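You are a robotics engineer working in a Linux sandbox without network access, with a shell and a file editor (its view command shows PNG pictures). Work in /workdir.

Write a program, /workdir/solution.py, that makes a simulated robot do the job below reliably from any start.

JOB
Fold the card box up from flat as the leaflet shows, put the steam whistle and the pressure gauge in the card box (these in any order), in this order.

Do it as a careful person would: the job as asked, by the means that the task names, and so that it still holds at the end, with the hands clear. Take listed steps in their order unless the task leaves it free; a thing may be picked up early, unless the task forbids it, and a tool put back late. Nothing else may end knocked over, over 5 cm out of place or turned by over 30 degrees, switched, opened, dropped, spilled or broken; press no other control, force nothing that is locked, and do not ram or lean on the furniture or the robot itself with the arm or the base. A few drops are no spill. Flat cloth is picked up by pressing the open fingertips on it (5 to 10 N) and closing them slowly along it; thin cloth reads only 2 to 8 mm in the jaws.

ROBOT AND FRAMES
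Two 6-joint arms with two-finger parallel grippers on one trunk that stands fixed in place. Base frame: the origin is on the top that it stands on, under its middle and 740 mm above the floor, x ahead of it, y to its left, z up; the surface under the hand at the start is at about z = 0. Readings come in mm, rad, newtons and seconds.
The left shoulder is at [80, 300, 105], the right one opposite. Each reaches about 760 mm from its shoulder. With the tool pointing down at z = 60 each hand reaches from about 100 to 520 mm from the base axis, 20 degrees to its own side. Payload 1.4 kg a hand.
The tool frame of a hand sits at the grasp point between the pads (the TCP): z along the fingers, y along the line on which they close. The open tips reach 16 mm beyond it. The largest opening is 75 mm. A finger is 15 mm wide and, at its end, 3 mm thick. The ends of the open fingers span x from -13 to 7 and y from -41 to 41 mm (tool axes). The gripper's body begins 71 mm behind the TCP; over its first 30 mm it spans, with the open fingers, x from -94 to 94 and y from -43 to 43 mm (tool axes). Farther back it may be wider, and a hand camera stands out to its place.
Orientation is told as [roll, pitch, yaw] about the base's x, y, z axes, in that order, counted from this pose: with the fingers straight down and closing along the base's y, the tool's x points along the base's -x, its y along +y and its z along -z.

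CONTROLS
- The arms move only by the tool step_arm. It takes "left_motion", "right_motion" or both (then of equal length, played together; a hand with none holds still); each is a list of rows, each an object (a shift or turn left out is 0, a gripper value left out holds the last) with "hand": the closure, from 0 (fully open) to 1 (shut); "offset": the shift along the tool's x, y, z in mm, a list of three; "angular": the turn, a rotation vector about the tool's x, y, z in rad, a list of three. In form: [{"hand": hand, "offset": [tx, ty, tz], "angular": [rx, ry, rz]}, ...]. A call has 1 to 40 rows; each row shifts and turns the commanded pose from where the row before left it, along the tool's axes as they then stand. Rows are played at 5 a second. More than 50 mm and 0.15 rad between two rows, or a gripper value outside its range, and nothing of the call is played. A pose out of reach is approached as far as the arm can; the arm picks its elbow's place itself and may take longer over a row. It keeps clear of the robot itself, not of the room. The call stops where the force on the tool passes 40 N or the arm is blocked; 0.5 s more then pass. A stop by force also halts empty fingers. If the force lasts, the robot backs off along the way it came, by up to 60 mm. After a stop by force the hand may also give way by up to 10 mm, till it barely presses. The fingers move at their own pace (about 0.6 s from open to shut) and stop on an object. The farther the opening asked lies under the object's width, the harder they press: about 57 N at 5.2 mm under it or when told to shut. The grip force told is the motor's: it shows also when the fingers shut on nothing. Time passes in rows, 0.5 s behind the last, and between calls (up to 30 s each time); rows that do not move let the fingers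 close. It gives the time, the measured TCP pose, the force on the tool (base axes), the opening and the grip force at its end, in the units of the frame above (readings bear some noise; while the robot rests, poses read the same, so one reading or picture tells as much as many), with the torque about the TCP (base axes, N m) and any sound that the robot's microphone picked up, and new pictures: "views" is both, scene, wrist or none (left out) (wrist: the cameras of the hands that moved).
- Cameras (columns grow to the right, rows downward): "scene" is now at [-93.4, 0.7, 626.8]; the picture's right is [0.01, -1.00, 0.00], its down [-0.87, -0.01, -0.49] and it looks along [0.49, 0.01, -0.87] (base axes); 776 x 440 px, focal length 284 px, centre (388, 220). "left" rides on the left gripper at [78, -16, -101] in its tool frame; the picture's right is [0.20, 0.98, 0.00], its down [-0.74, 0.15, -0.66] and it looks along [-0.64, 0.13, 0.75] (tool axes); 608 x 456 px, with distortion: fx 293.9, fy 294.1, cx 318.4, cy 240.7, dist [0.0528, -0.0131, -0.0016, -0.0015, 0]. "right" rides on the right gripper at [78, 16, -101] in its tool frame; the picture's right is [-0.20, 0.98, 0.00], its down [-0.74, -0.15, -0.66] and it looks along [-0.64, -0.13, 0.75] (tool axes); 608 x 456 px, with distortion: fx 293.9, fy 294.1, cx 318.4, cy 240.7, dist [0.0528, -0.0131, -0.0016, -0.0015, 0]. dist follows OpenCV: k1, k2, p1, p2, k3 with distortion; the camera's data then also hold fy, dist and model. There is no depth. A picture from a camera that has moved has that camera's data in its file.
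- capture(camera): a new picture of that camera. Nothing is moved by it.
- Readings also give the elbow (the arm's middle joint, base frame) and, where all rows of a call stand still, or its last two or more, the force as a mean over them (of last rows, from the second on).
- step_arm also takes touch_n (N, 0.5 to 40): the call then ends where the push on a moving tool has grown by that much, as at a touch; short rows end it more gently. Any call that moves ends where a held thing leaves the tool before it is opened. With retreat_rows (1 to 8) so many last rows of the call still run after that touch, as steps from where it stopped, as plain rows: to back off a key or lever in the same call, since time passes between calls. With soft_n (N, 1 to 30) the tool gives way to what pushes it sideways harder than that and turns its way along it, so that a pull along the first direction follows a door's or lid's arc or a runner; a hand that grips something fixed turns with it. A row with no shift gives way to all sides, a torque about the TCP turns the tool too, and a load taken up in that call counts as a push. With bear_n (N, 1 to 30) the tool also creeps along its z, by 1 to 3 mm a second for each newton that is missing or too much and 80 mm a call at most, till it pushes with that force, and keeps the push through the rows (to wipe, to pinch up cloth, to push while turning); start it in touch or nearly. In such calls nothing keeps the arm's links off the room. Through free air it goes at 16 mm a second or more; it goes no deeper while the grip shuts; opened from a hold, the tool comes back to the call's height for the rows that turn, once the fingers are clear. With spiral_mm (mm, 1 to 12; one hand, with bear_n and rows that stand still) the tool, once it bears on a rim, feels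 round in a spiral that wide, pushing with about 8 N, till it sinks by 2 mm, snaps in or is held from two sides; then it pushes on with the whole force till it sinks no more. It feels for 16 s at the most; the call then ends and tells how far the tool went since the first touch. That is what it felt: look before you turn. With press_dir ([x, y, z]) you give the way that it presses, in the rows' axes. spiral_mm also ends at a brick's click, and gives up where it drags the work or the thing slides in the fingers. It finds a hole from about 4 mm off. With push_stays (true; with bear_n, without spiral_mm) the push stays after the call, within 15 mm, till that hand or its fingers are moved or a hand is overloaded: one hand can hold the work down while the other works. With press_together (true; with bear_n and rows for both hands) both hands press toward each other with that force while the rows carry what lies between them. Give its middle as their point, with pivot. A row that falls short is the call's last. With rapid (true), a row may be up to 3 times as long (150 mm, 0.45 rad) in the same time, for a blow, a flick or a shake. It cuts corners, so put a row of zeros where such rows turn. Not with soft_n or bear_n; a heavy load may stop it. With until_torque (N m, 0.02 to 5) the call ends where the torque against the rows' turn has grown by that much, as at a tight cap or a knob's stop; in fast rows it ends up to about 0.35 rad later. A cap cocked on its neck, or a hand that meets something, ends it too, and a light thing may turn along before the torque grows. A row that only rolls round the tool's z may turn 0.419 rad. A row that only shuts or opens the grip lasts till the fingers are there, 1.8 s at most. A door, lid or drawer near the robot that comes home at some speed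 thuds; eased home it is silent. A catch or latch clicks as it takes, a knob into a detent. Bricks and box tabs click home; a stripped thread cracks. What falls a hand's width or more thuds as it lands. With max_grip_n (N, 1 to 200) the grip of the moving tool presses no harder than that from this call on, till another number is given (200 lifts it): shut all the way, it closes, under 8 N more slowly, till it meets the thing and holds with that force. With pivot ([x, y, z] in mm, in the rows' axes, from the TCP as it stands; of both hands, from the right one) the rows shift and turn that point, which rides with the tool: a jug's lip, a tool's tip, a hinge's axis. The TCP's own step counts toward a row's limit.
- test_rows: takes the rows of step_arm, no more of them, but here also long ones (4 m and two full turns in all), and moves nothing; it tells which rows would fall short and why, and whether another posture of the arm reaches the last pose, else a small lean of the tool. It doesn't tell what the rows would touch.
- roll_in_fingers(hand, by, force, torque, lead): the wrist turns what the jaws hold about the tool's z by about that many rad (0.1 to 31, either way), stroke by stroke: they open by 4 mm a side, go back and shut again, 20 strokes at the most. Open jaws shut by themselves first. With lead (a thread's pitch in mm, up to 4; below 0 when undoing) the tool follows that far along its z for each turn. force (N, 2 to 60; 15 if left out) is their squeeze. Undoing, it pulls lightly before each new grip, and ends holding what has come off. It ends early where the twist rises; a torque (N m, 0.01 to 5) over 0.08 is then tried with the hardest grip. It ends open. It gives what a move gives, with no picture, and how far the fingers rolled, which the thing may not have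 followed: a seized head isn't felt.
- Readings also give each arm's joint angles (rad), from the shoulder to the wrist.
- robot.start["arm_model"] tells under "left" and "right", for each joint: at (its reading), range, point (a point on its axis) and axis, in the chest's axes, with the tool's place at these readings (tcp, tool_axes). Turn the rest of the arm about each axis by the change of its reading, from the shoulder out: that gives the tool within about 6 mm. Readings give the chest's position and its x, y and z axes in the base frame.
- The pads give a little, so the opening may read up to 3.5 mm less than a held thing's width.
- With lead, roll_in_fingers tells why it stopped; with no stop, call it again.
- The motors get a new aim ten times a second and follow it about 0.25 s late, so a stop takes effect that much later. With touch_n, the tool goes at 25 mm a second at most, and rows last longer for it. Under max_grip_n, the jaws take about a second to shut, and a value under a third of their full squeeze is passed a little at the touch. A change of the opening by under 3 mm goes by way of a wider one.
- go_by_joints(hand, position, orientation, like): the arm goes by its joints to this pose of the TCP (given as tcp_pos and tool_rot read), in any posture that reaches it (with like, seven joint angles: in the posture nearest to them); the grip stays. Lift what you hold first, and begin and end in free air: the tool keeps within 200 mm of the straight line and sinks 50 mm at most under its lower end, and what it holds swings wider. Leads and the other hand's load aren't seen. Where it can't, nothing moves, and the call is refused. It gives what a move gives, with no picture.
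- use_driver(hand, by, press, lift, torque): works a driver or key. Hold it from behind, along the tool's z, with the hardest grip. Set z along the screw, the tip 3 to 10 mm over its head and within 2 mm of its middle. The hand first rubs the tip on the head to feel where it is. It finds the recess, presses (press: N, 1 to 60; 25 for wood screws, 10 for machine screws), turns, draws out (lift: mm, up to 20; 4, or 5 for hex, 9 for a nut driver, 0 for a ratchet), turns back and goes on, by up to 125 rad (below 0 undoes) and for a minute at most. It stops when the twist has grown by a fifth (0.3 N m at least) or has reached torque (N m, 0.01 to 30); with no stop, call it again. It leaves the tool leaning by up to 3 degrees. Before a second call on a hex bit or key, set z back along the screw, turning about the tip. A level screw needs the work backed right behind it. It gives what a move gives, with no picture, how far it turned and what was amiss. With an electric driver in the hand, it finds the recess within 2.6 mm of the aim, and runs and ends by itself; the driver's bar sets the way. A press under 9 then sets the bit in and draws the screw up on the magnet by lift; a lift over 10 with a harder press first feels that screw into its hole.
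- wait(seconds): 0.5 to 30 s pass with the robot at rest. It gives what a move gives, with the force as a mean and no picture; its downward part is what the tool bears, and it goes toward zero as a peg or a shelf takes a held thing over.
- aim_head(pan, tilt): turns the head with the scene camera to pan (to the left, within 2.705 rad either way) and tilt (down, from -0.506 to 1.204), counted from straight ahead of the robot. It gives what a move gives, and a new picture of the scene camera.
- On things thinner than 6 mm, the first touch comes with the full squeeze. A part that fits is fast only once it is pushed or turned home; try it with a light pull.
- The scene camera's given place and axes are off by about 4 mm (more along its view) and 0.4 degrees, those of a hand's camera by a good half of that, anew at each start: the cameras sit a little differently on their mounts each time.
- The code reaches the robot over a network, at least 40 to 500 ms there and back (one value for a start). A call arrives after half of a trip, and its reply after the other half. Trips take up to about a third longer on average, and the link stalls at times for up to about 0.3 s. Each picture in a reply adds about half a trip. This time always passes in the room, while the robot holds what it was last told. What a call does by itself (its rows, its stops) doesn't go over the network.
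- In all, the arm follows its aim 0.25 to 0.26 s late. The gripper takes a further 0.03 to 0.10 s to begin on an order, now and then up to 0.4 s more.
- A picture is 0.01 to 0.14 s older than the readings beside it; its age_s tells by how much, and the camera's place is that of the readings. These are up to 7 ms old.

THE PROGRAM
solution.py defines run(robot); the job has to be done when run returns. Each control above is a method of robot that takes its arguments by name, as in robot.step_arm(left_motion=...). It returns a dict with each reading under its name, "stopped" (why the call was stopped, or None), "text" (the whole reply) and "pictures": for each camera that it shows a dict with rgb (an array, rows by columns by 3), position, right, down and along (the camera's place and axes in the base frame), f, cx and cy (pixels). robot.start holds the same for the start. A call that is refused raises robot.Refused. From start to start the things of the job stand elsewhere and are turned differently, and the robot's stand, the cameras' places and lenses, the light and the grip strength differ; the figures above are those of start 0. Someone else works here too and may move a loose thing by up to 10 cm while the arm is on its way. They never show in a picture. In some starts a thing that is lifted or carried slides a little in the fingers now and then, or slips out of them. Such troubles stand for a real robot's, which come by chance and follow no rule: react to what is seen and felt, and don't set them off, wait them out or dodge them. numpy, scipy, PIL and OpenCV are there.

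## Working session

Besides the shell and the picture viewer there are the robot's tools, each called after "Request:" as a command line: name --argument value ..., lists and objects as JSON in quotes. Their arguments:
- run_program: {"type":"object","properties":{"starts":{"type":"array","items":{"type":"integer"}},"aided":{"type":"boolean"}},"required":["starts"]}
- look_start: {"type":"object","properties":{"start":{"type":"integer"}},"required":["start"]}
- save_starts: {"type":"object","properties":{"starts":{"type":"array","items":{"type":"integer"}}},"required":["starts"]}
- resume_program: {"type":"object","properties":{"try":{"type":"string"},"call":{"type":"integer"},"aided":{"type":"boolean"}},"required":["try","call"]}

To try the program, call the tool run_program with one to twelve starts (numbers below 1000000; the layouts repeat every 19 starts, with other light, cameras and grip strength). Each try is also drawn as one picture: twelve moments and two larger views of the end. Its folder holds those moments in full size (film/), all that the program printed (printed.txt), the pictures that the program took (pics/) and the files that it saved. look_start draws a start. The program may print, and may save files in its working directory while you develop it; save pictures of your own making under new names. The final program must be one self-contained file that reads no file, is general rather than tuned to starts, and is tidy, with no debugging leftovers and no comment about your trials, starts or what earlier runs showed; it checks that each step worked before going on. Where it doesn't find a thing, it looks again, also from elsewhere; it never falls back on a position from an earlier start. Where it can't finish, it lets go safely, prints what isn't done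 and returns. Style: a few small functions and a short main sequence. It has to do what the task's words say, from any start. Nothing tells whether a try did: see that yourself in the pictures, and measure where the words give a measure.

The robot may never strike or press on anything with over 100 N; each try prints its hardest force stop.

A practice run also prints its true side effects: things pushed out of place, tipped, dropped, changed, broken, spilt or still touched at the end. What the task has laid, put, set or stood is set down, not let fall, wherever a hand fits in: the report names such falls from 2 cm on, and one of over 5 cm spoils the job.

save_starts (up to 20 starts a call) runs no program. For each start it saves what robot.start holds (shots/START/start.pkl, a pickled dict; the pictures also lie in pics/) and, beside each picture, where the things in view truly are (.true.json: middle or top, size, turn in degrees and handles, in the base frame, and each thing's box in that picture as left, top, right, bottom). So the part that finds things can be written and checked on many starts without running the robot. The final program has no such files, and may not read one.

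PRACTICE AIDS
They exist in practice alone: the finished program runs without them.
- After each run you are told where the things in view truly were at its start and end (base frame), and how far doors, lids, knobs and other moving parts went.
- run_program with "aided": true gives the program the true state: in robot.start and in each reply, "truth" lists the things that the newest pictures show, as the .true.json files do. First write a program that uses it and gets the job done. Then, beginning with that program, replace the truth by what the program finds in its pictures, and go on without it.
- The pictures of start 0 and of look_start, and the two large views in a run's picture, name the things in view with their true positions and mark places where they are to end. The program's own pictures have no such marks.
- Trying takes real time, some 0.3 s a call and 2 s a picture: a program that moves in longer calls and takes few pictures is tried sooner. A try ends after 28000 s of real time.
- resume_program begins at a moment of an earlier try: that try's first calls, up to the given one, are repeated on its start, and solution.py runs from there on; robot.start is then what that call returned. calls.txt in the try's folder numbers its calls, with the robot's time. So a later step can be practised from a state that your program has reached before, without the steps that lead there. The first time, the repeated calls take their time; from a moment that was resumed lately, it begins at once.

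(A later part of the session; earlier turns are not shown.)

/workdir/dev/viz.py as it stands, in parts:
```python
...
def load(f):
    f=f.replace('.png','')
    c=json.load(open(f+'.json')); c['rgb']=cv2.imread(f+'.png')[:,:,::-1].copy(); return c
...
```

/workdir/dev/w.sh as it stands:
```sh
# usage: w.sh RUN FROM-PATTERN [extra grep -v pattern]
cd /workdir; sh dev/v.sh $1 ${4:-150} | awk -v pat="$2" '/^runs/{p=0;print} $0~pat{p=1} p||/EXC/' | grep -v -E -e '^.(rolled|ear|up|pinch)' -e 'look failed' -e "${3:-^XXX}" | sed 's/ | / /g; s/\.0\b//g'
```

```bash
cd /workdir && cat dev/e26.py; echo ------------; diff dev/e25.py dev/e26.py; cat dev/v.sh dev/lib.py dev/hull.py dev/dry.py
```

```text
WORK_PLACE = vec(262, 0, 0)
def put_in_place(cell):
    for _ in range(5):
        if (np.abs(cell.world.state[BOX] - WORK_PLACE) < (10, 25, 0.07)).all():
            break
        slide(cell, WORK_PLACE)
    park(cell, LEFT)
def lay_down(cell, wall, press=26.0):
    side, hinge = RIGHT, ("wall", wall)
    def behind(angle, back=0.0, push=0.0):
        frame = panel_frames({hinge: angle})[hinge]
        way = frame[0][:, 2]
        tool = turn(np.radians([0, wall * np.interp(angle, (70, 130), (20, 0)), 0])) @ attitude(-90 * side, 12)
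        point = vec(wall * (HALF_WIDTH + np.interp(angle, (50, 90, 135), (36, 32, 38))), 62 * side, 0)
        return against(frame, hinge, point, tool, way).moved(-back * way, force=push * way)
    cell.go(side, behind(cell.world.fold(hinge), 12).moved(50 * UP))
    cell.look(side)
    start = cell.world.fold(hinge)
    cell.go(side, behind(start, 12), step=15)
    cell.go(side, [behind(a, 0, np.interp(a, (70, 132), (0, 7))) for a in np.linspace(start, 132, 6)], step=6); note(cell, 'lay 132', side)
    fix = np.zeros(3)
    for angle, push, last in ((142, 12, 135), (150, 18, 142), (158, press, 150)):
        fix[:2] += 0.6 * (behind(last).tip - cell.to_box(cell.actual(side)).tip)[:2]
        cell.go(side, behind(angle, 0, push).moved(fix), step=4, rest=2); note(cell, f'lay {push}', side)
    cell.go(side, [behind(a, 0, p) for a, p in ((145, 10), (130, 6), (115, 3), (100, 0), (85, 0))] + [behind(85, 10), behind(85, 10).moved(50 * UP)], step=10)
    cell.world.expect(hinge, 86, 5)
    for end in NAME: cell.world.expect(("ear", wall, end), -30, 12)
    cell.look(side, None); note(cell, 'free lay', side)
def at_end(side, finger, out, height, lean, span, press=0.0, gap=None):
    across = vec(0, side * np.cos(np.radians(lean)), -np.sin(np.radians(lean)))
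    return Pose(vec(np.interp(out, (0, 100), (-8, 12)), side * (HALF_LENGTH + out), height) - finger * across * span / 2, attitude(0, 0, -side * lean),
                span if gap is None else gap, -press * UP)
def raise_wall(cell, wall, enough=45):
    side, hinge = RIGHT, ("wall", wall)
    crease = Crease(side, (wall * HALF_WIDTH, 0, THICK / 2), (wall, 0, 0), -90 * side, WALL_EDGE - HALF_WIDTH, 45)
    cell.go(side, crease.pose(crease.point + 75 * UP, INNER, 0, 70, 10))
    cell.look(side)
    for _ in range(12):
        angle = cell.world.fold(hinge)
        if angle > enough:
            return
        if cell.world.state[0] < WORK_PLACE[0] - 40:
            park(cell, side)
            put_in_place(cell)
        try:
            bend = fork(cell, crease, angle, 30 if angle < 3 else 40, 6 if wall == FAR else 25, 13 if angle < 15 else 10)
            cell.world.expect(hinge, max(angle, set_after(bend)), 8)
            cell.world.doubt(BOX, vec(6, 6, 0.03))
            cell.look(side, None)
            note(cell, "free", side)
        except Trouble as trouble:
            note(cell, str(trouble)[:60], side)
            recover(cell, [hinge])
def fold_ear(cell, hinge, bend=158.0):
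    _, wall, side = hinge
    def behind(angle, back=0.0):
        frame = panel_frames({("wall", wall): cell.world.fold(("wall", wall)), hinge: angle})[hinge]
        way = frame[0][:, 2] * (1, 1, 0) / np.linalg.norm(frame[0][:2, 2])
        point = vec(wall * (HALF_WIDTH + 13), side * (EAR_CREASE + np.interp(angle, (-30, 0, 45, 100), (36, 42, 42, 37))), 0)
        heading = side * (np.clip(105 - angle, 0, 45) if wall == NEAR else np.interp(angle, (15, 90, 120), (-75, 0, 35)))
        tilt = np.interp(angle, (40, 90, 140), (-8, -2, 5) if wall == NEAR else (4, -10, -33))
        tool = turn(np.radians([-12 * side * np.clip(angle / 40, 0, 1), tilt, 0])) @ attitude(heading)
        return against(frame, hinge, point, tool, way).moved(-back * way, force=way * np.interp(angle, (110, 160), (0, 2)))
    cell.go(side, behind(cell.world.fold(hinge), 14).moved(55 * UP))
    cell.look(side)
    start = cell.world.fold(hinge)
    cell.go(side, [behind(start, 14).moved(45 * UP), behind(start, 14)], step=15); note(cell, "behind", side)
    cell.go(side, [behind(angle) for angle in np.linspace(start, bend, 14)], step=8, rest=3)
    note(cell, "swept", side)
    cell.go(side, [behind(angle) for angle in np.arange(bend, set_after(bend), -15)] + [behind(set_after(bend), 6), behind(set_after(bend), 6).moved(55 * UP)], step=12)
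    cell.world.expect(hinge, set_after(bend), 12)
    cell.world.doubt(BOX, vec(2, 2, 0.03))
    cell.look(side)
    note(cell, "free ear", side)
def clicked(c, side):
    c.picture(None)
    f = true_state(c)[0]
    return f.get(('outer', side), 0) > 80 and f.get(('top', side), 0) > 60
def roll(cell, side):
    def pose(out, height, lean, span, press=0.0, push=0.0):
        return at_end(side, OUTER, out, height, lean, span).moved(force=(0, -side * push, -press))
    cell.go(side, [pose(130, 22, 52, 40), pose(90, 24, 52, 40), pose(52, 42, 54, 48), pose(19, 35, 54, 56)], step=15, rest=0, max_grip_n=200)
    cell.go(side, pose(2, 31, 48, 57, 0, 7), step=8, rest=2); note(cell, 'upright', side)
    cell.go(side, [pose(2, 28, 44, 48, 1, 7), pose(2, 33, 48, 28, 9, 5)], step=8, rest=3); note(cell, 'corner', side)
    cell.go(side, [pose(2, 28, 36, 42, 5, 5), pose(2, 23, 25, 46, 4, 4), pose(2, 20, 12, 40, 4, 3)], step=8, rest=1); note(cell, 'over', side)
    cell.go(side, pose(2, 8, 0, 35, 2, 2), step=6, rest=2); note(cell, 'low', side)
    cell.go(side, [pose(2, 7, lean, span) for lean, span in ((1, 28), (2, 22), (4, 16), (5, 9))], step=8, rest=4); note(cell, 'shut', side)
    for _ in range(3):
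        if cell.arms[side].width < 11.5: break
        cell.go(side, [pose(2, 7, 0, 20), pose(2, 7, 0, 20), pose(2, 9, 8, 8, -3)], step=8, rest=4); note(cell, 'shut', side)
    cell.picture(side)
    cell.go(side, [pose(6, 10, 0, 22), pose(10, 10, 0, 36)], rest=2); note(cell, 'open', side)
    cell.go(side, [pose(28, 14, 10, 62), pose(34, 80, 10, 70)], step=12)
    cell.look(side, None)
    done = clicked(cell, side)
    note(cell, "free", side)
    return done
def press_home(cell, side):
    spot = Pose((0, side * 90, 51), attitude(-90 * side, 12), 60)
    cell.go(side, spot.moved(25 * UP))
    cell.look(side)
    cell.go(side, [spot.moved(5 * UP), spot], step=8)
    for press in (10, 22):
        cell.go(side, spot.moved(force=-press * UP), step=4, rest=2); note(cell, 'home', side)
    cell.go(side, [spot, spot.moved(30 * UP)], step=10); cell.picture(None); note(cell, 'free home')
def main(robot):
    c = begin(robot); aided_looks(); L = layout(robot)
    put_in_place(c)
    raise_wall(c, FAR); raise_wall(c, NEAR); park(c, RIGHT); put_in_place(c); park(c, RIGHT); mark(c, 'walls')
    hold_down(c, LEFT, 55, 22)
    for wall in (FAR, NEAR):
        for _ in range(3):
            try: lay_down(c, wall)
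            except Trouble as t: note(c, str(t)[:60], RIGHT); recover(c, []); hold_down(c, LEFT, 55, 20)
            if c.world.fold(('wall', wall)) > 83: break
    for side in (RIGHT, LEFT):
        if side == LEFT: hold_down(c, -side, 55, 20)
        for wall in (NEAR, FAR):
            for _ in range(3):
                try: fold_ear(c, ("ear", wall, side), 161)
                except Trouble as t: note(c, str(t)[:60], side); recover(c, []); hold_down(c, -side, 55, 20)
                if c.world.fold(("ear", wall, side)) > 72: break
        park(c, side); park(c, -side)
    c.look(None); mark(c, 'ears')
    for side in (RIGHT, LEFT):
        try:
            hold_down(c, -side, 45, 20)
            lift_end(c, side)
            c.go(side, Pose((0, 200 * side, 70), attitude(0, 10), 36))
            raise_end(c, side)
            for _ in range(3):
                if roll(c, side):
                    press_home(c, side); break
                c.go(side, at_end(side, OUTER, 130, 60, 40, 40))
        except Trouble as t:
            note(c, str(t)[:60], side); recover(c, [])
        park(c, side); park(c, -side); c.look(None); note(c, 'free done')
------------
8c8
< def lay_down(cell, wall, press=24.0):
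---
> def lay_down(cell, wall, press=26.0):
63c63
<         return against(frame, hinge, point, tool, way).moved(-back * way)
---
>         return against(frame, hinge, point, tool, way).moved(-back * way, force=way * np.interp(angle, (110, 160), (0, 2)))
79,108c79,90
< def roll(cell, side, order, again=False):
<     steps = [(-14, 80, 54, 56), (-38, 62, 42, 54, 1), (-40, 43, 25, 46, 4), (-36, 30, 12, 39, 4), (-27, 24, 5, 29, 3), (-17, 22, 3, 19, 2)]
<     P = lambda *a: at_end(side, INNER, *a)
<     if again:
<         O = lambda *a: at_end(side, OUTER, *a)
<         cell.go(side, [O(75, 60, 45, 70), O(70, 16, 45, 70), O(25, 16, 45, 70), O(3, 22, 42, 70)], step=10, max_grip_n=200); note(cell, 'again', side)
<         cell.picture(None); steps = steps[1:]
<     else:
<         cell.go(side, [P(*step) for step in ((105, 52, 52, 40), (66, 56, 52, 40), (24, 82, 54, 48))], step=15, max_grip_n=200)
<     for step in steps:
<         cell.go(side, P(*step), step=8, rest=2)
<         if step[0] in (-38, -36, -17): note(cell, str(step[:2]), side)
<     def stage(name):
<         if name == 'wipe':
<             for z, p, f in ((22, 0, 5), (12, 8, 7)):
<                 cell.go(side, P(-8, z, 0, 15).moved(force=(0, side * f, -p)), step=5, rest=2, max_grip_n=200); note(cell, 'wipe', side)
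<         if name == 'shut':
<             cell.go(side, P(-9, 14, 2, 11, 4, 0), step=8, rest=5, max_grip_n=14); note(cell, 'shut', side)
<         if name == 'hard':
<             cell.go(side, P(-9, 10, 2, 11, 8, 0), step=8, rest=5, max_grip_n=200); note(cell, 'hard', side)
<         if name == 'lean':
<             here = cell.to_box(cell.actual(-side))
<             cell.go(-side, [here.moved(force=(0, 0, 0)), here.moved((0, -side * 10, 70), force=(0, 0, 0)), here.moved((0, -side * 120, 90), force=(0, 0, 0))], step=15)
<             for lean in (-12, -24):
<                 cell.go(side, P(-9, 14, lean, 11, 14, 0), step=4, rest=2, max_grip_n=25); note(cell, f'lean {lean}', side)
<             cell.go(side, P(-9, 14, 0, 11, 5, 0), step=4)
<     for name in order:
<         stage(name)
<         f = true_state(cell)[0]
<         if f.get(('top', side), 0) > 80 and f.get(('inner', side), 0) > 80 and name != 'wipe': break
---
> def roll(cell, side):
>     def pose(out, height, lean, span, press=0.0, push=0.0):
>         return at_end(side, OUTER, out, height, lean, span).moved(force=(0, -side * push, -press))
>     cell.go(side, [pose(130, 22, 52, 40), pose(90, 24, 52, 40), pose(52, 42, 54, 48), pose(19, 35, 54, 56)], step=15, rest=0, max_grip_n=200)
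>     cell.go(side, pose(2, 31, 48, 57, 0, 7), step=8, rest=2); note(cell, 'upright', side)
>     cell.go(side, [pose(2, 28, 44, 48, 1, 7), pose(2, 33, 48, 28, 9, 5)], step=8, rest=3); note(cell, 'corner', side)
>     cell.go(side, [pose(2, 28, 36, 42, 5, 5), pose(2, 23, 25, 46, 4, 4), pose(2, 20, 12, 40, 4, 3)], step=8, rest=1); note(cell, 'over', side)
>     cell.go(side, pose(2, 8, 0, 35, 2, 2), step=6, rest=2); note(cell, 'low', side)
>     cell.go(side, [pose(2, 7, lean, span) for lean, span in ((1, 28), (2, 22), (4, 16), (5, 9))], step=8, rest=4); note(cell, 'shut', side)
>     for _ in range(3):
>         if cell.arms[side].width < 11.5: break
>         cell.go(side, [pose(2, 7, 0, 20), pose(2, 7, 0, 20), pose(2, 9, 8, 8, -3)], step=8, rest=4); note(cell, 'shut', side)
110,113c92,94
<     cell.go(side, P(-9, 14, 0, 11, 0, cell.arms[side].gap))
<     cell.go(side, P(-16, 14, 0, 26), rest=3, max_grip_n=200); note(cell, 'open', side)
<     cell.go(side, [P(-30, 20, 10, 56), P(-30, 85, 10, 66)], step=12)
<     cell.go(side, P(105, 85, 40, 40))
---
>     cell.go(side, [pose(6, 10, 0, 22), pose(10, 10, 0, 36)], rest=2); note(cell, 'open', side)
>     cell.go(side, [pose(28, 14, 10, 62), pose(34, 80, 10, 70)], step=12)
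>     cell.look(side, None)
116a98,105
> def press_home(cell, side):
>     spot = Pose((0, side * 90, 51), attitude(-90 * side, 12), 60)
>     cell.go(side, spot.moved(25 * UP))
>     cell.look(side)
>     cell.go(side, [spot.moved(5 * UP), spot], step=8)
>     for press in (10, 22):
>         cell.go(side, spot.moved(force=-press * UP), step=4, rest=2); note(cell, 'home', side)
>     cell.go(side, [spot, spot.moved(30 * UP)], step=10); cell.picture(None); note(cell, 'free home')
131c120
<                 try: fold_ear(c, ("ear", wall, side), 165)
---
>                 try: fold_ear(c, ("ear", wall, side), 161)
142,143c131,134
<             if not roll(c, side, ('shut', 'wipe', 'shut', 'hard', 'wipe')) and L != 0:
<                 roll(c, side, ('shut', 'wipe', 'shut'), True)
---
>             for _ in range(3):
>                 if roll(c, side):
>                     press_home(c, side); break
>                 c.go(side, at_end(side, OUTER, 130, 60, 40, 40))
# usage: v.sh RUNPREFIX [width]   compact log
cd /workdir; date
for R in runs/$1*; do echo $R; python3 - $R/log.txt ${2:-170} <<'P'
import sys,re
last={}
for l in open(sys.argv[1]):
    l=l.rstrip()
    if re.match(r'\[(gripped|laying|under|in|pinch 40|held)\]',l): continue
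    l=re.sub(r' EST.*','',l); l=l.replace(' !!taken:','')
    if l.startswith('[free'): l=re.sub(r'\| [lr] \([^|]*','',l)
    def f(m):
        k,v=m.group(1),m.group(2)
        if k in('w',): return m.group(0)
        if last.get(k)==v: return ''
        last[k]=v; return m.group(0)
    l=re.sub(r' (\w+)=([-\d,]+)',f,l); l=re.sub(r' #\d+','',l)
    print(l[:int(sys.argv[2])])
P
done
import glob, pickle, json, time, os
for _f in sorted(glob.glob('/workdir/src/*.py')): exec(compile(open(_f).read(), _f, 'exec'))
np.set_printoptions(precision=2, suppress=True, linewidth=220)
def start(s): return pickle.load(open(f'/workdir/shots/{s}/start.pkl', 'rb'))
def save(f, im): cv2.imwrite(f, im[:, :, ::-1])
def grid(ims, n, sc=1):
    ims = [cv2.resize(i, None, fx=sc, fy=sc, interpolation=cv2.INTER_AREA) for i in ims]
    h = max(i.shape[0] for i in ims); w = max(i.shape[1] for i in ims)
    M = np.zeros((h*((len(ims)+n-1)//n), w*n, 3), np.uint8)
    for k, i in enumerate(ims): M[k//n*h:k//n*h+i.shape[0], k%n*w:k%n*w+i.shape[1]] = i
    return M
def records(run):
    R = pickle.load(open(glob.glob(f'/workdir/runs/{run}*/rec.pkl')[0], 'rb'))
    for x in R:
        for p in x['r'].get('pictures', {}).values():
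            if p['rgb'].ndim < 3: p['rgb'] = cv2.imdecode(p['rgb'], 1)
    return R
from scipy.spatial import ConvexHull
from scipy.optimize import minimize
def pts(hull, n=7):
    h=ConvexHull(hull); out=[]
    for s in h.simplices:
        a,b,c=hull[s]
        for i in range(n+1):
            for j in range(n+1-i): out.append(a+(b-a)*i/n+(c-a)*j/n)
    return np.array(out)
_cache={}
def cloud(p):
    g=round(p.gap)
    if g not in _cache: _cache[g]=np.vstack([pts(h) for h in hand_hulls(g)])
    return (_cache[g]-TIP)@p.tool.T+p.tip
from scipy.spatial import cKDTree
def clearance(p,q): return cKDTree(cloud(p)).query(cloud(q))[0].min()
def mkcell(s=0, box=(262,0,0)):
    class R: start=globals()['start'](s)
    c=Cell(R); c.world.state[BOX]=box; return c
# dry run of solution.py against an ideal robot: python3 dev/dry.py START
import sys, os, pickle, json, glob, numpy as np
os.makedirs('/tmp/dry', exist_ok=True); os.chdir('/tmp/dry')
G = {}; exec(compile(open('/workdir/solution.py').read(), 'solution.py', 'exec'), G)
s = int(sys.argv[1]); S = pickle.load(open(f'/workdir/shots/{s}/start.pkl', 'rb'))
T = json.load(open(sorted(glob.glob(f'/workdir/shots/{s}/pics/*scene*.true.json'))[0])); S['truth'] = T if isinstance(T, list) else T['things']
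cells = []; init = G['Cell'].__init__
def new(c, r): cells.append(c); init(c, r)
G['Cell'].__init__ = new
class Mock:
    start = S; clock = 0
    class Refused(Exception): pass
    def __getattr__(m, name):
        def call(**kw):
            r = {k: v for k, v in S.items() if k not in ('truth',)}; r['stopped'] = None
            for k in ('left_motion', 'right_motion'):
                for row in kw.get(k, []):
                    assert np.linalg.norm(row['offset']) <= 50 and np.linalg.norm(row['angular']) <= .15, row
            Mock.clock += 1; r['clock'] = Mock.clock
            for a in cells[0].arms.values():
                r[a.name + '_joint angles'] = np.insert(a.meant, 2, 0).tolist(); r[a.name + '_width'] = a.gap if a.gap > 0 or not hasattr(m, 'x') else 0
                if 'max_grip_n' in kw and a.gap == 0 and kw['max_grip_n'] < 100: r[a.name + '_width'] = a.width - 1
            return r
        return call
G['aided_looks'] = lambda: None
G['Cell'].look = lambda c, *a, **k: True
G['World'].touch = lambda *a, **k: None
G['run'](Mock())
L = open('log.txt').read().splitlines(); print(len(L), 'lines;', Mock.clock, 'calls'); print('\n'.join(l[:250] for l in L if 'EXC' in l or 'reach' in l)); print(L[-1][:200])
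```

```bash
cd /workdir && sh dev/w.sh 042 'MARK ears' '^XXX' | head -220
```

```text
runs/042_start0
MARK ears 218
[free] 362s F=80 efr=92 ir=13
[raised] 374s r (-3,-52,81) e(5,-2,2) F(1,-2,2) w=37 N=84 enr=98 efr=95 or=91 tr=24 ir=36
[free] 377s enr=80 efr=92 or=35 tr=7 ir=14
[corner] 384s r (-3,-82,46) e(4,4,3) F(-0,-3,9) w=28 N=76 F=76 enr=143 efr=145 or=99 tr=23 ir=33 box=260,-3,2,-88,0
[over] 387s r (-4,-74,42) e(4,2,18) F(-1,-9,15) w=39 N=75 F=74 enr=145 efr=147 or=101 tr=50 ir=35
[low] 389s r (-4,-75,45) e(4,3,37) F(0,-8,24) w=36 N=74 enr=144 efr=146 tr=45 ir=43
[shut] 391s r (-3,-82,47) e(4,9,39) F(1,-5,24) w=17 N=73 F=73 enr=143 efr=144 tr=26 ir=64
[shut] 394s r (-4,-81,47) e(4,10,37) F(0,-5,18) w=14 N=70 F=70 enr=149 efr=149 or=104 tr=30 ir=58
[shut] 396s r (-3,-78,47) e(4,14,37) F(1,-2,17) w=7 N=64 F=64 enr=152 efr=152 or=110 tr=42 ir=33
[open] 398s r (-2,-70,41) e(4,15,31) F(-0,-4,18) w=36 F=62 tr=40 ir=41
[free] 400s N=72 F=72 enr=90 efr=92 or=63 tr=24 ir=32
[corner] 410s r (-6,-81,42) e(1,5,-1) F(0,1,7) w=28 N=71 F=71 enr=107 efr=108 tr=38 ir=47
[over] 413s r (-5,-70,43) e(2,5,19) F(-0,-7,14) w=40 N=72 F=72 enr=104 efr=104 or=94 tr=27 ir=72
[low] 415s r (-5,-73,43) e(3,5,35) F(-0,-8,24) w=36 N=73 F=73 enr=98 efr=98 or=93 tr=17 ir=90
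[shut] 417s r (-5,-82,43) e(3,9,35) F(1,-5,23) w=21 N=74 F=74 enr=90 efr=90 or=90 tr=6 ir=114
[shut] 419s r (-5,-81,33) e(3,10,23) F(1,-2,12) w=23 N=77 F=77 enr=89 efr=89 or=89 tr=24 ir=113
[shut] 422s r (-5,-84,34) e(3,7,25) F(0,-2,13) w=18 N=79 F=79 tr=31 ir=115
[shut] 424s r (-5,-87,25) e(2,5,15) F(1,3,9) w=12 N=81 F=81 enr=90 efr=90 or=90 tr=47 ir=123
[open] 426s r (-4,-80,10) e(2,5,0) F(-1,-1,0) w=36 N=82 F=82 enr=89 efr=89 or=88 tr=35 ir=111
[free] 429s enr=88 efr=88 or=63 tr=22 ir=69
[corner] 438s r (-5,-85,35) e(2,1,-9) F(1,1,4) w=28 enr=90 efr=92 or=89 tr=35 ir=98 box=260,-2,2,-88,0
[over] 440s r (-6,-72,23) e(2,4,-2) F(-2,-4,1) w=40 enr=92 or=91 tr=32 ir=100
[low] 443s r (-6,-75,7) e(2,2,-1) F(1,-1,1) w=35 enr=89 efr=89 or=88 tr=22 ir=118
[shut] 445s r (-3,-83,6) e(5,8,-2) F(2,9,1) w=36 N=82 F=82 or=87 tr=9 ir=124 box=262,-10,2,-89,0
[shut] 447s r (-4,-90,3) e(3,1,-6) F(2,10,-2) w=35 N=83 F=83 tr=10 ir=126 box=263,-18,2,-90,0
[shut] 450s r (-5,-102,4) e(3,-10,-5) F(1,1,-4) w=10 N=84 F=84 enr=90 efr=90 or=91 tr=55 ir=123 box=264,-18,2,-90,0
[open] 452s r (-4,-91,9) e(2,-6,-1) F(-1,-4,0) w=35 enr=89 efr=89 or=88 tr=12 ir=124 box=264,-17,2,-90,0
[free] 454s or=63 tr=19 ir=74
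[free done] 465s |
[a pose was out of reach] 488s l (-4,163,14) e(0,0,0) F(1,2,16) w=43 N=88 F=88 enr=90 tl=2 il=33 or=70 tr=29 ir=94 box=263,-24,2,-89,0 !!left hand
[free recovered] 496s enr=89 efr=91 il=13 or=59 tr=25 ir=75 box=246,-50,2,-92,0
[raised] 508s l (-8,51,78) e(-0,1,-2) F(1,1,-0) w=36 F=87 efl=50 ol=2 ir=74 box=239,-163,19,-88,11
[free] 511s efl=72 box=238,-161,2,-88,0
[corner] 519s l (-10,93,26) e(-2,7,-18) F(-0,-1,2) w=28 N=92 F=86 enl=81 efl=76 box=237,-163,2,-88,0
[a pose was out of reach] 520s l (-10,88,22) e(0,0,0) F(-0,4,0) w=42 N=90 enl=80 box=238,-163,2,-89,0 !!left hand out of reach:row 3 (row 3: the a
[free recovered] 522s |
[free done] 529s N=89 box=239,-151,2,-89,0
runs/042_start10
MARK ears 307
[free] 446s F=80 enr=88 tr=-2 ir=7 box=263,-4,2,87,0
[free] 462s F=81 ir=13
[raised] 475s r (-12,-59,85) e(-4,-9,6) F(1,-4,4) w=36 N=82 enr=107 efr=104 or=92 tr=11 ir=26
[free] 478s enr=89 efr=89 or=34 ir=13
[corner] 485s r (-7,-82,53) e(1,4,9) F(2,1,9) w=29 F=80 enr=102 efr=100 tr=28 ir=40 box=263,-3,2,87,0
[over] 487s r (-7,-66,28) e(0,10,4) F(-2,-1,0) w=40 F=81 enr=89 efr=89 or=86 tr=62 ir=68
[low] 490s r (-6,-66,9) e(1,12,1) F(0,0,-0) w=36 or=87 tr=55 ir=89
[shut] 492s r (-7,-81,8) e(1,10,1) F(1,9,1) w=12 F=82 enr=90 efr=90 or=90 tr=56 ir=120 box=263,-6,2,86,0
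[shut] 494s r (-6,-82,11) e(2,9,2) F(-1,10,1) w=13 tr=55 box=263,-8,2,85,0
[shut] 497s r (-5,-82,12) e(3,9,3) F(1,10,2) w=13 N=83 F=83
[shut] 499s r (-5,-82,13) e(2,9,4) F(0,10,-0) w=13 tr=54 box=263,-9,2,85,0
[open] 501s r (-7,-84,12) e(-1,1,2) F(-0,-1,0) w=37 enr=89 efr=89 or=89 tr=49 ir=111
[free] 503s enr=86 efr=86 or=52 tr=32 ir=70
[corner] 512s r (-10,-92,34) e(-2,-7,-10) F(-0,2,4) w=28 enr=88 efr=88 or=84 tr=43 ir=90 box=264,-8,2,86,0
[over] 515s r (-12,-77,22) e(-4,-1,-2) F(-1,-1,1) w=40 N=83 F=83 tr=33 ir=100
[low] 517s r (-10,-77,9) e(-3,1,1) F(-2,-2,-0) w=35 enr=89 efr=89 or=86 tr=43
[shut] 519s r (-11,-89,8) e(-3,1,0) F(2,6,1) w=12 N=84 F=84 enr=90 efr=90 or=90 tr=54 ir=122
[shut] 522s r (-11,-91,10) e(-3,1,1) F(0,8,-0) w=12 tr=55 ir=120 box=264,-9,2,85,0
[shut] 524s r (-9,-90,12) e(-2,1,3) F(1,7,-0) w=12 tr=54 ir=121
[shut] 526s r (-9,-90,12) e(-1,1,3) F(1,6,-0) w=12 box=264,-10,2,85,0
[open] 528s r (-8,-84,12) e(-2,2,2) F(-0,-0,-0) w=36 enr=89 efr=89 or=87 tr=45 ir=104
[free] 530s enr=87 efr=88 or=52 tr=32 ir=72
[stopped in row 7 (right hand): the held ] 540s r (-10,-91,34) e(-2,-5,-9) F(0,-0,2) w=31 N=84 F=84 enr=88 efr=88 or=82 tr=35 ir=96 box=265,-8,2,8
[corner] 542s r (-11,-89,31) e(-4,-4,-13) F(-1,0,4) w=28 N=85 F=85 enr=89 efr=89 or=84 ir=102 box=264,-7,2,85,0
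[stopped in row 10 (right hand): the held] 544s r (-12,-78,24) e(-4,-2,-0) F(1,1,-0) w=40 N=87 F=86 enr=88 efr=88 or=80 tr=20 ir=108 box=263,-7,2,
[stopped in row 3 (right hand): the held ] 546s l (-5,39,5) e(1,-7,2) F(1,-0,0) w=0 r (-10,-78,22) e(-3,-2,-2) F(-0,-0,-0) w=47 enl=91 or=61 tr=
[over] 547s r (-10,-73,19) e(-2,2,-6) F(-3,-2,0) w=47 or=64 tr=6 ir=96 box=265,4,2,85,0
[low] 548s r (-10,-77,13) e(-3,1,5) F(-0,-4,3) w=46 or=66 tr=15 ir=97
[shut] 551s r (-9,-88,9) e(-2,3,1) F(0,2,0) w=46 or=50 tr=22 ir=101
[shut] 553s r (-9,-82,14) e(-1,9,4) F(-1,2,-0) w=46 enr=89 efr=89 or=55 tr=17 ir=97
[shut] 555s r (-9,-82,14) e(-1,9,4) F(-0,1,0) w=46 or=54 ir=96
[shut] 558s r (-9,-82,14) e(-1,9,5) F(0,2,0) w=46 or=56 tr=16
[open] 559s r (-10,-84,11) e(-4,2,1) F(-1,-0,1) w=46 or=60 tr=20 ir=98
[free] 562s or=52 tr=19 ir=72
[free done] 573s box=264,5,2,85,0
[free] 599s F=84 tl=2 il=8
[raised] 612s l (-7,53,83) e(1,4,4) F(1,4,4) w=37 enl=92 efl=92 ol=91 tl=25 il=25
[free] 615s efl=91 ol=35 tl=8 il=9
[corner] 621s l (-8,80,46) e(-0,-6,3) F(1,0,8) w=28 enl=105 efl=97 tl=47 il=27 box=263,3,2,84,0
[over] 624s l (-9,66,26) e(-2,-9,2) F(-1,2,3) w=40 N=87 F=85 enl=97 efl=94 tl=90 il=30
[low] 626s l (-7,68,10) e(0,-10,2) F(-2,1,3) w=35 F=86 enl=92 efl=92 ol=90 tl=98 il=46
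[shut] 628s l (-6,81,12) e(2,-10,5) F(2,-6,4) w=11 enl=90 efl=90 tl=70 il=109
[open] 630s l (-7,85,9) e(-1,0,-1) F(-1,1,-0) w=36 |
[free] 632s |
[home] 639s l (-2,93,48) e(-2,3,-3) F(2,1,11) w=60 F=87 enl=89 efl=84 ol=47 tl=58 il=65
[home] 641s l (-5,94,45) e(-5,4,-6) F(2,0,20) w=60 ol=46 tl=63 il=60
[free home] 644s tl=52
[free done] 652s tr=18 ir=70 box=261,1,2,83,0
runs/042_start15
MARK ears 223
[free] 397s N=79 enr=88 ir=10 box=256,1,2,89,0 !!the right forearm lean:
[raised] 411s r (-6,-50,82) e(2,-0,2) F(1,-3,3) w=36 F=80 enr=107 efr=111 or=93 tr=26 ir=30
[free] 414s enr=92 efr=88 or=35 tr=8 ir=10
[corner] 421s r (-5,-81,48) e(3,4,5) F(0,-0,10) w=29 N=75 F=75 enr=137 efr=137 or=98 tr=27 ir=28 box=256,2,2,89,0
[over] 424s r (-6,-70,42) e(2,6,17) F(-1,-7,14) w=39 enr=143 efr=143 or=100 tr=53 ir=32
[low] 426s r (-6,-67,43) e(1,10,35) F(-0,-7,23) w=35 tr=51 ir=35 box=256,3,2,89,0
[shut] 428s r (-6,-77,46) e(2,14,39) F(0,-3,23) w=15 enr=145 efr=145 tr=47 ir=40
[stopped in row 5 (right hand): the force on the tool passed ] 430s r (-7,-75,51) e(0,0,0) F(1,-2,3) w=14 N=74 F=74 enr=138 efr=137 tr=51 ir=28
[free recovered] 436s N=73 F=72 enr=92 efr=88 or=61 tr=27 ir=20 box=261,52,2,87,0
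[free done] 441s or=58
[free] 471s F=81 ol=-2 il=11 box=261,92,3,85,1
[raised] 485s l (-7,54,84) e(1,5,4) F(1,4,4) w=36 N=82 F=82 enl=102 efl=102 ol=92 tl=12 il=25 tr=60 ir=83 box=260,91,2,85,0
[free] 488s enl=93 efl=92 ol=38 il=12 ir=82
[corner] 496s l (-7,76,53) e(0,-9,9) F(0,-0,9) w=28 enl=108 efl=108 tl=28 il=43 tr=53 ir=89 box=259,89,2,85,0
[over] 498s l (-9,61,28) e(-2,-14,4) F(-2,0,3) w=40 enl=95 efl=95 ol=91 tl=70 il=65 or=86
[low] 500s l (-9,60,9) e(-1,-18,1) F(-2,-1,-0) w=36 enl=89 efl=89 ol=87 tl=68 il=80 box=260,89,2,85,0
[shut] 503s l (-8,74,9) e(-1,-17,1) F(1,-11,-0) w=12 N=83 F=83 enl=90 efl=90 ol=90 tl=63 il=114 tr=52 ir=90 box=260,90,2,86,0
[shut] 505s l (-9,78,10) e(-2,-13,1) F(1,-13,-1) w=13 tl=59 il=117 tr=53 ir=89 box=260,95,2,86,0
[shut] 508s l (-9,78,10) e(-2,-13,1) F(1,-12,-2) w=12 tr=54 ir=88 box=260,96,2,87,0
[shut] 510s l (-8,78,11) e(-0,-13,1) F(0,-12,-2) w=12 tl=58 il=119 box=260,96,2,86,0
[open] 512s l (-9,81,11) e(-2,-4,1) F(-1,0,-0) w=36 enl=89 efl=89 ol=89 tl=55 il=112
[free] 515s enl=87 efl=87 ol=52 tl=36 il=69 tr=55 ir=87 box=260,95,2,86,0
[corner] 525s l (-8,88,34) e(-0,2,-10) F(0,-0,2) w=28 enl=88 efl=88 ol=83 tl=48 il=85 tr=50 ir=91 box=259,90,2,86,0
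[over] 527s l (-6,70,24) e(2,-5,0) F(-1,2,1) w=40 N=84 F=84 ol=84 tl=45 il=90 or=85
[low] 529s l (-7,70,10) e(1,-7,2) F(-2,1,-0) w=35 enl=89 efl=89 ol=86 tl=47 il=97
[shut] 532s l (-7,83,8) e(1,-8,1) F(2,-8,0) w=12 enl=90 efl=90 ol=90 tl=54 il=122
[shut] 534s l (-7,87,10) e(0,-4,0) F(2,-9,-2) w=12 tl=55 il=121 tr=49 ir=93 box=260,94,2,87,0
[shut] 537s l (-7,87,11) e(1,-4,2) F(-1,-9,-2) w=12 |
[shut] 540s l (-6,88,12) e(2,-3,2) F(-0,-9,-1) w=12 |
[open] 541s l (-7,82,11) e(-1,-3,1) F(-1,-1,0) w=37 enl=89 efl=89 ol=88 tl=50 il=103
[free] 544s enl=88 efl=88 ol=52 tl=36 il=71
[corner] 554s l (-10,89,34) e(-2,3,-10) F(-0,-0,1) w=28 enl=88 efl=88 ol=81 tl=44 il=86 tr=47 ir=94 box=259,90,2,87,0
[over] 556s l (-7,71,26) e(1,-5,2) F(-1,3,1) w=40 ol=83 il=90
[low] 558s l (-8,70,10) e(-0,-7,2) F(-1,1,-0) w=35 N=85 enl=89 efl=89 ol=85 tl=46 il=97
[shut] 561s l (-9,84,8) e(-1,-7,1) F(1,-9,0) w=12 F=85 enl=90 efl=90 ol=90 tl=53 il=123
[shut] 563s l (-8,87,10) e(-1,-5,0) F(1,-11,-1) w=13 tl=55 il=120 box=260,93,2,87,0
[shut] 566s l (-7,88,9) e(0,-3,-0) F(1,-10,-1) w=13 ir=95 box=260,94,2,87,0
[shut] 568s l (-7,88,11) e(1,-3,2) F(2,-10,-2) w=12 tr=46 ir=96 box=260,94,2,88,0
[open] 570s l (-7,81,13) e(-1,-4,3) F(-2,-1,-0) w=37 enl=89 efl=89 ol=87 tl=49 il=102
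[free] 572s enl=88 efl=88 ol=52 tl=36 il=72
[free done] 584s enr=87 or=58 tr=34 ir=59 box=258,85,2,88,0
runs/042_start9
MARK ears 215
[free] 368s F=79 efl=91 ir=6
[free] 385s F=80 efr=89 ir=16
[raised] 397s r (-9,-50,84) e(-1,-1,4) F(1,-2,4) w=36 F=79 enr=99 efr=97 or=92 tr=14 ir=39
[free] 400s enr=86 efr=89 or=39 ir=16
[stopped in row 5 (right hand): the held ] 408s r (-11,-92,31) e(-3,-6,-13) F(-1,-0,-1) w=31 enr=86 efr=89 or=58 ir=-3
[corner] 409s r (-11,-92,30) e(-4,-6,-14) F(-1,-2,3) w=28 or=59 ir=-2 box=255,-4,2,-91,0
[over] 412s r (-9,-69,26) e(-1,6,2) F(-1,-2,0) w=40 enr=89 or=88 tr=2 ir=3
[low] 414s r (-9,-70,20) e(-1,7,12) F(-2,-3,5) w=35 enr=90 efr=90 or=90 tr=6 ir=13
[shut] 416s r (-7,-88,21) e(1,3,14) F(-0,-0,6) w=9 enr=88 efr=89 or=84 tr=4 ir=7
[open] 418s r (-8,-85,20) e(-2,0,10) F(-3,-2,3) w=36 enr=87 or=77 tr=7 ir=15
[free] 421s enr=86 efr=88 or=66 tr=2 ir=4
[corner] 430s r (-3,-90,32) e(5,-5,-11) F(1,-1,1) w=28 N=76 F=76 enr=86 efr=89 or=71 tr=-2 ir=-4 box=256,-2,2,-91,0
[over] 433s r (-4,-71,26) e(3,4,2) F(-2,-3,1) w=40 enr=89 or=89
[low] 435s r (-4,-72,21) e(3,5,13) F(-1,-3,5) w=35 enr=91 efr=91 or=91 tr=5 ir=10
[shut] 437s r (-4,-89,21) e(4,2,14) F(0,-0,7) w=8 enr=89 efr=89 or=87 tr=2 ir=7
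[open] 438s r (-5,-81,22) e(1,4,12) F(-2,-1,3) w=36 enr=88 or=84 tr=4 ir=9
[free] 441s enr=86 or=69 tr=2 ir=3
[corner] 450s r (-6,-91,29) e(1,-5,-14) F(0,-1,0) w=28 N=72 F=72 enr=86 efr=89 or=67 ir=-3 box=256,-1,2,-90,0
[over] 453s r (-6,-72,26) e(2,4,2) F(-2,-4,1) w=40 enr=90 efr=90 or=91 ir=3
[low] 455s r (-6,-73,21) e(1,5,13) F(-1,-3,5) w=36 enr=95 efr=95 or=92 tr=7 ir=14
[stopped in row 5 (right hand): the held ] 456s r (-6,-92,24) e(1,-1,17) F(-0,-1,0) w=12 enr=88 efr=88 or=85 tr=2 ir=7 box=256,-3,2,-90,0
[shut] 458s r (-6,-92,23) e(2,-1,16) F(-0,-2,14) w=9 ir=5 box=256,-2,2,-90,0
[open] 460s r (-6,-89,22) e(0,-3,12) F(-3,-3,8) w=35 enr=86 efr=89 or=75 tr=5 ir=10
[free] 462s or=68 tr=2 ir=3
[free done] 474s or=55 box=255,-1,2,-90,0
[free] 501s F=74 efl=92
[free] 518s F=76 il=9
[raised] 530s l (-9,51,83) e(-1,1,4) F(1,3,4) w=36 enl=110 efl=121 ol=96 tl=17 il=28
[free] 533s enl=88 efl=92 ol=39 tl=3 il=10
[corner] 540s l (-4,77,49) e(3,-9,6) F(0,-1,8) w=29 N=70 F=72 enl=140 efl=144 ol=102 tl=26
[over] 543s l (-5,61,41) e(2,-14,17) F(-2,5,11) w=40 N=68 F=69 enl=155 efl=155 ol=105 tl=59 il=26 box=255,-2,2,-90,0
[low] 545s l (-5,60,42) e(2,-18,34) F(-0,4,21) w=35 F=67 enl=159 efl=159 ol=106 tl=65 il=22
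[shut] 547s l (-4,69,44) e(3,-22,37) F(-0,-0,21) w=12 N=62 F=62 enl=164 efl=164 ol=110 tl=83 il=10 or=54 box=255,-2,2,-91,0
[shut] 550s l (-4,84,36) e(4,-7,27) F(1,3,15) w=10 N=68 F=68 enl=167 efl=167 ol=89 tl=158 il=-14
[open] 551s l (-5,84,11) e(1,-1,1) F(-1,1,-1) w=36 N=70 F=70 enl=162 efl=162 ol=76 tl=149 il=8
[free] 554s N=72 F=72 enl=97 efl=97 ol=59 tl=86 il=2 ir=2
[corner] 564s l (-6,83,41) e(2,-3,-2) F(2,1,6) w=28 N=77 F=77 enl=123 efl=123 ol=96 tl=74
[over] 566s l (-7,71,43) e(1,-5,19) F(-0,8,15) w=40 N=82 F=82 ol=94 tl=73 il=18
[low] 568s l (-7,71,44) e(0,-6,36) F(-1,8,24) w=36 enl=122 efl=122 ol=93 tl=65 il=32
[shut] 570s l (-7,84,48) e(0,-7,41) F(1,5,26) w=10 N=84 F=84 enl=125 efl=125 ol=92 tl=82 il=10
[open] 572s l (-6,71,49) e(-0,-14,39) F(0,2,24) w=37 enl=101 efl=101 ol=91 tl=79 il=16
[free] 574s enl=97 efl=97 ol=49 tl=82 il=18
[corner] 584s l (-7,87,34) e(0,1,-9) F(1,-0,4) w=28 N=86 F=86 enl=89 efl=89 ol=85 tl=88 il=32 box=255,-3,2,-91,0
[over] 587s l (-8,72,21) e(-0,-3,-3) F(-3,3,0) w=39 enl=90 efl=90 ol=90 tl=98 il=30
[low] 589s l (-7,74,10) e(0,-4,2) F(-1,2,1) w=35 tl=100 il=46
[shut] 591s l (-6,87,12) e(1,-4,5) F(-0,-1,2) w=12 tl=70 il=106
[shut] 594s l (-5,87,9) e(3,-4,-1) F(1,-8,-2) w=12 il=108 box=255,-2,2,-91,0
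[shut] 596s l (-5,87,9) e(3,-4,-0) F(2,-8,-1) w=12 tl=74 il=105
  SOUND [('heard', 'click, click')]
[shut] 598s l (-6,89,9) e(2,-2,-1) F(1,-6,1) w=12 ol=89 tl=82 il=97 box=256,0,2,-90,0 !!heard:click, click CLICK
[open] 600s l (-5,84,10) e(1,-1,-0) F(-1,1,-1) w=36 |
[free] 603s |
[home] 610s l (1,92,50) e(1,2,-1) F(-1,-0,11) w=60 |
[home] 612s l (-1,93,47) e(-1,3,-4) F(1,-0,23) w=60 |
[free home] 615s |
[free done] 623s |
```

```bash
cd /workdir && ls runs | tail -12; ls runs/042_start9 runs/042_start9/film; ls start0/pics
```

```text
039_start10
039_start9
040_start0
040_start10
040_start9
041_start0
041_start10
041_start9
042_start0
042_start10
042_start15
042_start9
runs/042_start9:
calls.txt
film
film.png
log.txt
mark_156.pkl
mark_215.pkl
pics
printed.txt
rec.pkl
solution.py

runs/042_start9/film:
00_0s.png
01_38s.png
02_76s.png
03_136s.png
04_194s.png
05_278s.png
06_368s.png
07_421s.png
08_463s.png
09_554s.png
10_603s.png
11_623s.png
000_left.json
000_left.png
000_right.json
000_right.png
000_scene.json
000_scene.png
```

```bash
cd /workdir && sed -n '/MARK walls/,/MARK ears/p' runs/042_start9/log.txt | sed 's/ EST.*//; s/ box=.*//' | cut -c1-150; echo; sed -n '/MARK walls/,/MARK ears/p' runs/041_start10/log.txt | sed 's/ EST.*//; s/ box=.*//' | cut -c1-150; python3 -c "
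import json,glob
T=json.load(open(sorted(glob.glob('shots/0/pics/*scene*.true.json'))[0]))
T=T if isinstance(T,list) else T['things']
for t in T[:8]: print(t)
"
```

```text
MARK walls 156
  look failed (-1,) 58 133
[lay 132] 220s #163 | r (30,-65,30) e(-9,-3,-2) F(5,1,3) w=0 | N=71 F=135 efl=-2 efr=-2
[lay 12] 221s #164 | r (26,-65,25) e(-12,-5,-2) F(6,1,7) w=0 | N=71 F=142 efl=-15 efr=-15
[lay 18] 222s #165 | r (22,-65,20) e(-17,-7,-3) F(5,1,16) w=0 | N=71 F=149 efl=-34 efr=-34
[lay 26.0] 224s #166 | r (16,-67,10) e(-25,-10,-8) F(7,1,24) w=0 | N=71 F=161 efl=-79 efr=-79
[free lay] 228s #169 | r (80,-59,86) e(-0,-2,0) F(1,-0,-0) w=0 | N=71 F=90 efl=-40 efr=-40
[lay 132] 236s #173 | r (-31,-63,32) e(8,-1,0) F(-5,-1,2) w=0 | N=135 F=90 enl=-2 efl=-40 enr=-2 efr=-40
[lay 12] 238s #174 | r (-28,-64,27) e(9,-3,-0) F(-5,-1,8) w=0 | N=142 F=90 enl=-14 efl=-40 enr=-14 efr=-40
[lay 18] 239s #175 | r (-25,-64,22) e(12,-4,-1) F(-6,-0,14) w=0 | N=149 F=90 enl=-34 efl=-40 enr=-34 efr=-40
[lay 26.0] 240s #176 | r (-21,-64,13) e(16,-5,-5) F(-5,0,21) w=0 | N=161 F=90 enl=-79 efl=-40 enr=-79 efr=-40
[free lay] 245s #179 | r (-80,-64,84) e(-1,-1,1) F(0,0,-1) w=0 | N=90 F=90 enl=-39 efl=-40 enr=-39 efr=-40
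[behind] 252s #182 | r (-112,-98,16) e(0,-2,1) F(-2,1,1) w=0 | N=90 F=90 enl=-39 efl=-40 enr=-39 efr=-40
[swept] 260s #183 | r (-47,-60,15) e(-6,-2,1) F(2,-0,1) w=0 | N=83 F=90 enl=-39 efl=-40 enr=163 efr=-40
[free ear] 263s #185 | r (-25,-101,74) e(-1,-2,1) F(-1,-1,-1) w=0 | N=83 F=90 enl=-39 efl=-40 enr=86 efr=-40
[behind] 269s #188 | r (103,-105,16) e(0,-3,2) F(-0,-1,-1) w=0 | N=83 F=90 enl=-39 efl=-40 enr=86 efr=-40
[swept] 279s #190 | r (51,-55,18) e(5,2,4) F(-2,-2,1) w=0 | N=83 F=83 enl=-39 efl=-40 enr=86 efr=167
[free ear] 283s #192 | r (24,-105,67) e(1,-2,1) F(-1,-1,-0) w=0 | N=83 F=83 enl=-39 efl=-40 enr=86 efr=89
[behind] 302s #201 | l (-118,93,10) e(-0,1,-1) F(-1,-0,1) w=0 | N=83 F=83 enl=-39 efl=-40 enr=86 efr=89
[swept] 311s #202 | l (-50,60,16) e(-6,2,-1) F(3,-0,-0) w=0 | N=82 F=83 enl=165 efl=-40 enr=86 efr=89
[free ear] 314s #204 | l (-27,102,75) e(-1,0,0) F(-1,1,-1) w=0 | N=82 F=83 enl=88 efl=-40 enr=86 efr=89
[behind] 320s #207 | l (108,100,13) e(1,0,2) F(0,-0,0) w=0 | N=82 F=83 enl=88 efl=-40 enr=86 efr=89
[swept] 330s #209 | l (55,52,22) e(7,-4,6) F(-3,1,-1) w=0 | N=82 F=82 enl=88 efl=172 enr=86 efr=89
[free ear] 334s #211 | l (22,104,70) e(-1,2,-0) F(-1,0,-1) w=0 | N=82 F=82 enl=88 efl=92 enr=86 efr=89
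MARK ears 215

MARK walls 200
  look failed (-1,) 49 110
[lay 132] 250s #207 | r (26,-64,30) e(-12,-2,-2) F(5,1,5) w=0 | N=71 F=136 efl=-2 efr=-2
[lay 12] 252s #208 | r (22,-64,24) e(-18,-3,-3) F(5,1,10) w=0 | N=71 F=142 efl=-16 efr=-16
[lay 18] 253s #209 | r (17,-64,19) e(-26,-5,-4) F(5,2,15) w=0 | N=71 F=149 efl=-34 efr=-34
[lay 24.0] 254s #210 | r (12,-66,9) e(-36,-8,-9) F(5,3,18) w=0 | N=71 F=161 efl=-78 efr=-78
[free lay] 258s #213 | r (80,-60,92) e(-1,0,3) F(-1,-0,0) w=0 | N=71 F=90 efl=-39 efr=-39
[lay 132] 266s #217 | r (-34,-65,30) e(5,-3,-2) F(-3,-1,2) w=0 | N=135 F=90 enl=-2 efl=-39 enr=-2 efr=-39
[lay 12] 267s #218 | r (-30,-66,26) e(5,-5,-1) F(-6,-0,7) w=0 | N=141 F=90 enl=-13 efl=-39 enr=-13 efr=-39
[lay 18] 269s #219 | r (-28,-66,21) e(6,-8,-2) F(-6,-0,13) w=0 | N=148 F=90 enl=-31 efl=-39 enr=-31 efr=-39
[lay 24.0] 270s #220 | r (-25,-66,12) e(7,-10,-6) F(-6,1,16) w=0 | N=161 F=90 enl=-77 efl=-39 enr=-77 efr=-39
[free lay] 274s #223 | r (-74,-62,83) e(1,-0,1) F(0,0,-1) w=0 | N=82 F=90 enl=-38 efl=-39 enr=-36 efr=-39
[lay 132] 281s #227 | r (-27,-63,29) e(12,-1,-3) F(-3,-1,-0) w=0 | N=140 F=90 enl=-38 efl=-39 enr=-36 efr=-39
[lay 12] 282s #228 | r (-23,-63,23) e(16,-2,-4) F(-3,0,5) w=0 | N=148 F=90 enl=-43 efl=-39 enr=-42 efr=-39
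[lay 18] 283s #229 | r (-21,-64,16) e(22,-3,-7) F(-3,0,7) w=0 | N=158 F=90 enl=-69 efl=-39 enr=-69 efr=-39
[lay 24.0] 285s #230 | r (-21,-63,12) e(24,-4,-5) F(-3,2,17) w=0 | N=161 F=90 enl=-78 efl=-39 enr=-78 efr=-39
[free lay] 289s #233 | r (-82,-62,84) e(-2,-0,2) F(-0,0,-2) w=0 | N=93 F=90 enl=-41 efl=-39 enr=-41 efr=-39
[behind] 296s #236 | r (-116,-93,16) e(-4,1,0) F(1,0,1) w=0 | N=93 F=90 enl=-41 efl=-39 enr=-41 efr=-39
[swept] 304s #237 | r (-42,-59,14) e(1,-2,0) F(2,1,1) w=0 | N=86 F=90 enl=-41 efl=-39 enr=164 efr=-39
[free ear] 308s #239 | r (-27,-94,71) e(-2,-1,-0) F(1,0,-1) w=0 | N=85 F=89 enl=-41 efl=-39 enr=87 efr=-39
[behind] 313s #242 | r (102,-103,16) e(-1,-0,2) F(-1,-0,0) w=0 | N=85 F=89 enl=-41 efl=-39 enr=87 efr=-39
[swept] 324s #244 | r (41,-60,13) e(-7,-4,-2) F(-3,-1,1) w=0 | N=85 F=86 enl=-41 efl=-39 enr=87 efr=151
[free ear] 328s #246 | r (21,-101,66) e(-2,1,-0) F(0,0,-1) w=0 | N=85 F=84 enl=-41 efl=-39 enr=87 efr=80
[behind] 346s #255 | l (-119,92,11) e(-3,0,-2) F(-0,-0,1) w=0 | N=85 F=84 enl=-41 efl=-39 enr=87 efr=80
[swept] 355s #256 | l (-41,59,13) e(4,3,-2) F(2,-0,1) w=0 | N=87 F=84 enl=164 efl=-39 enr=87 efr=80
[free ear] 358s #258 | l (-28,96,71) e(0,2,-1) F(-0,-0,-1) w=0 | N=87 F=84 enl=87 efl=-39 enr=87 efr=80
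[behind] 364s #261 | l (106,100,11) e(-0,-1,-0) F(0,-0,1) w=0 | N=87 F=84 enl=87 efl=-38 enr=87 efr=80
[swept] 374s #263 | l (44,60,11) e(-6,4,-4) F(-3,1,-1) w=0 | N=87 F=86 enl=87 efl=153 enr=87 efr=80
[free ear] 378s #265 | l (21,102,68) e(-2,1,-2) F(-0,0,-0) w=0 | N=87 F=82 enl=87 efl=81 enr=87 efr=80
MARK ears 269
{'name': 'card box', 'centre': [286.0, -50.0, 2.0], 'size': [186.0, 123.0, 3.0], 'yaw': -73.0, 'tilt': 0, 'foot_top_z': [0.0, 3.0], 'box': [368, 186, 451, 242]}
{'name': 'steam whistle', 'centre': [429.0, 269.0, 14.0], 'size': [32.0, 116.0, 28.0], 'yaw': 179.0, 'tilt': 0, 'foot_top_z': [0.0, 28.0], 'box': [274, 160, 316, 171]}
{'name': 'card box inside', 'top': [290.0, -49.0, 3.0], 'size': [142.0, 96.0], 'yaw': -73.0}
{'name': 'pressure gauge', 'centre': [302.0, -314.0, 12.0], 'size': [51.0, 70.0, 23.0], 'yaw': -52.0, 'tilt': 0, 'foot_top_z': [0.0, 23.0], 'box': [497, 194, 522, 217]}
{'name': 'card box right inner wall', 'centre': [335.0, -214.0, 2.0], 'handles': [[339.0, -229.0, 2.0]], 'moves': 'turns', 'axis': [-0.96, -0.29, 0.0], 'pivot': [328.0, -192.0, 2.0], 'now': 0.0, 'shut_open': [90.0, 0.0], 'box': [453, 180, 487, 218]}
{'name': 'card box right wall top', 'centre': [327.0, -189.0, 2.0], 'moves': 'turns', 'axis': [-0.96, -0.29, 0.0], 'pivot': [326.0, -185.0, 2.0], 'now': 0.0, 'shut_open': [90.0, 0.0], 'box': [451, 183, 471, 219]}
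{'name': 'card box right outer wall', 'centre': [319.0, -162.0, 2.0], 'moves': 'turns', 'axis': [-0.96, -0.29, 0.0], 'pivot': [312.0, -139.0, 2.0], 'now': 0.0, 'shut_open': [90.0, 0.0], 'box': [435, 182, 469, 224]}
{'name': 'card box right back ear', 'centre': [400.0, -138.0, 2.0], 'handles': [[402.0, -160.0, 2.0]], 'moves': 'turns', 'axis': [-0.96, -0.29, 0.0], 'pivot': [394.0, -111.0, 2.0], 'now': 0.0, 'shut_open': [90.0, 0.0], 'box': [428, 172, 452, 186]}
```

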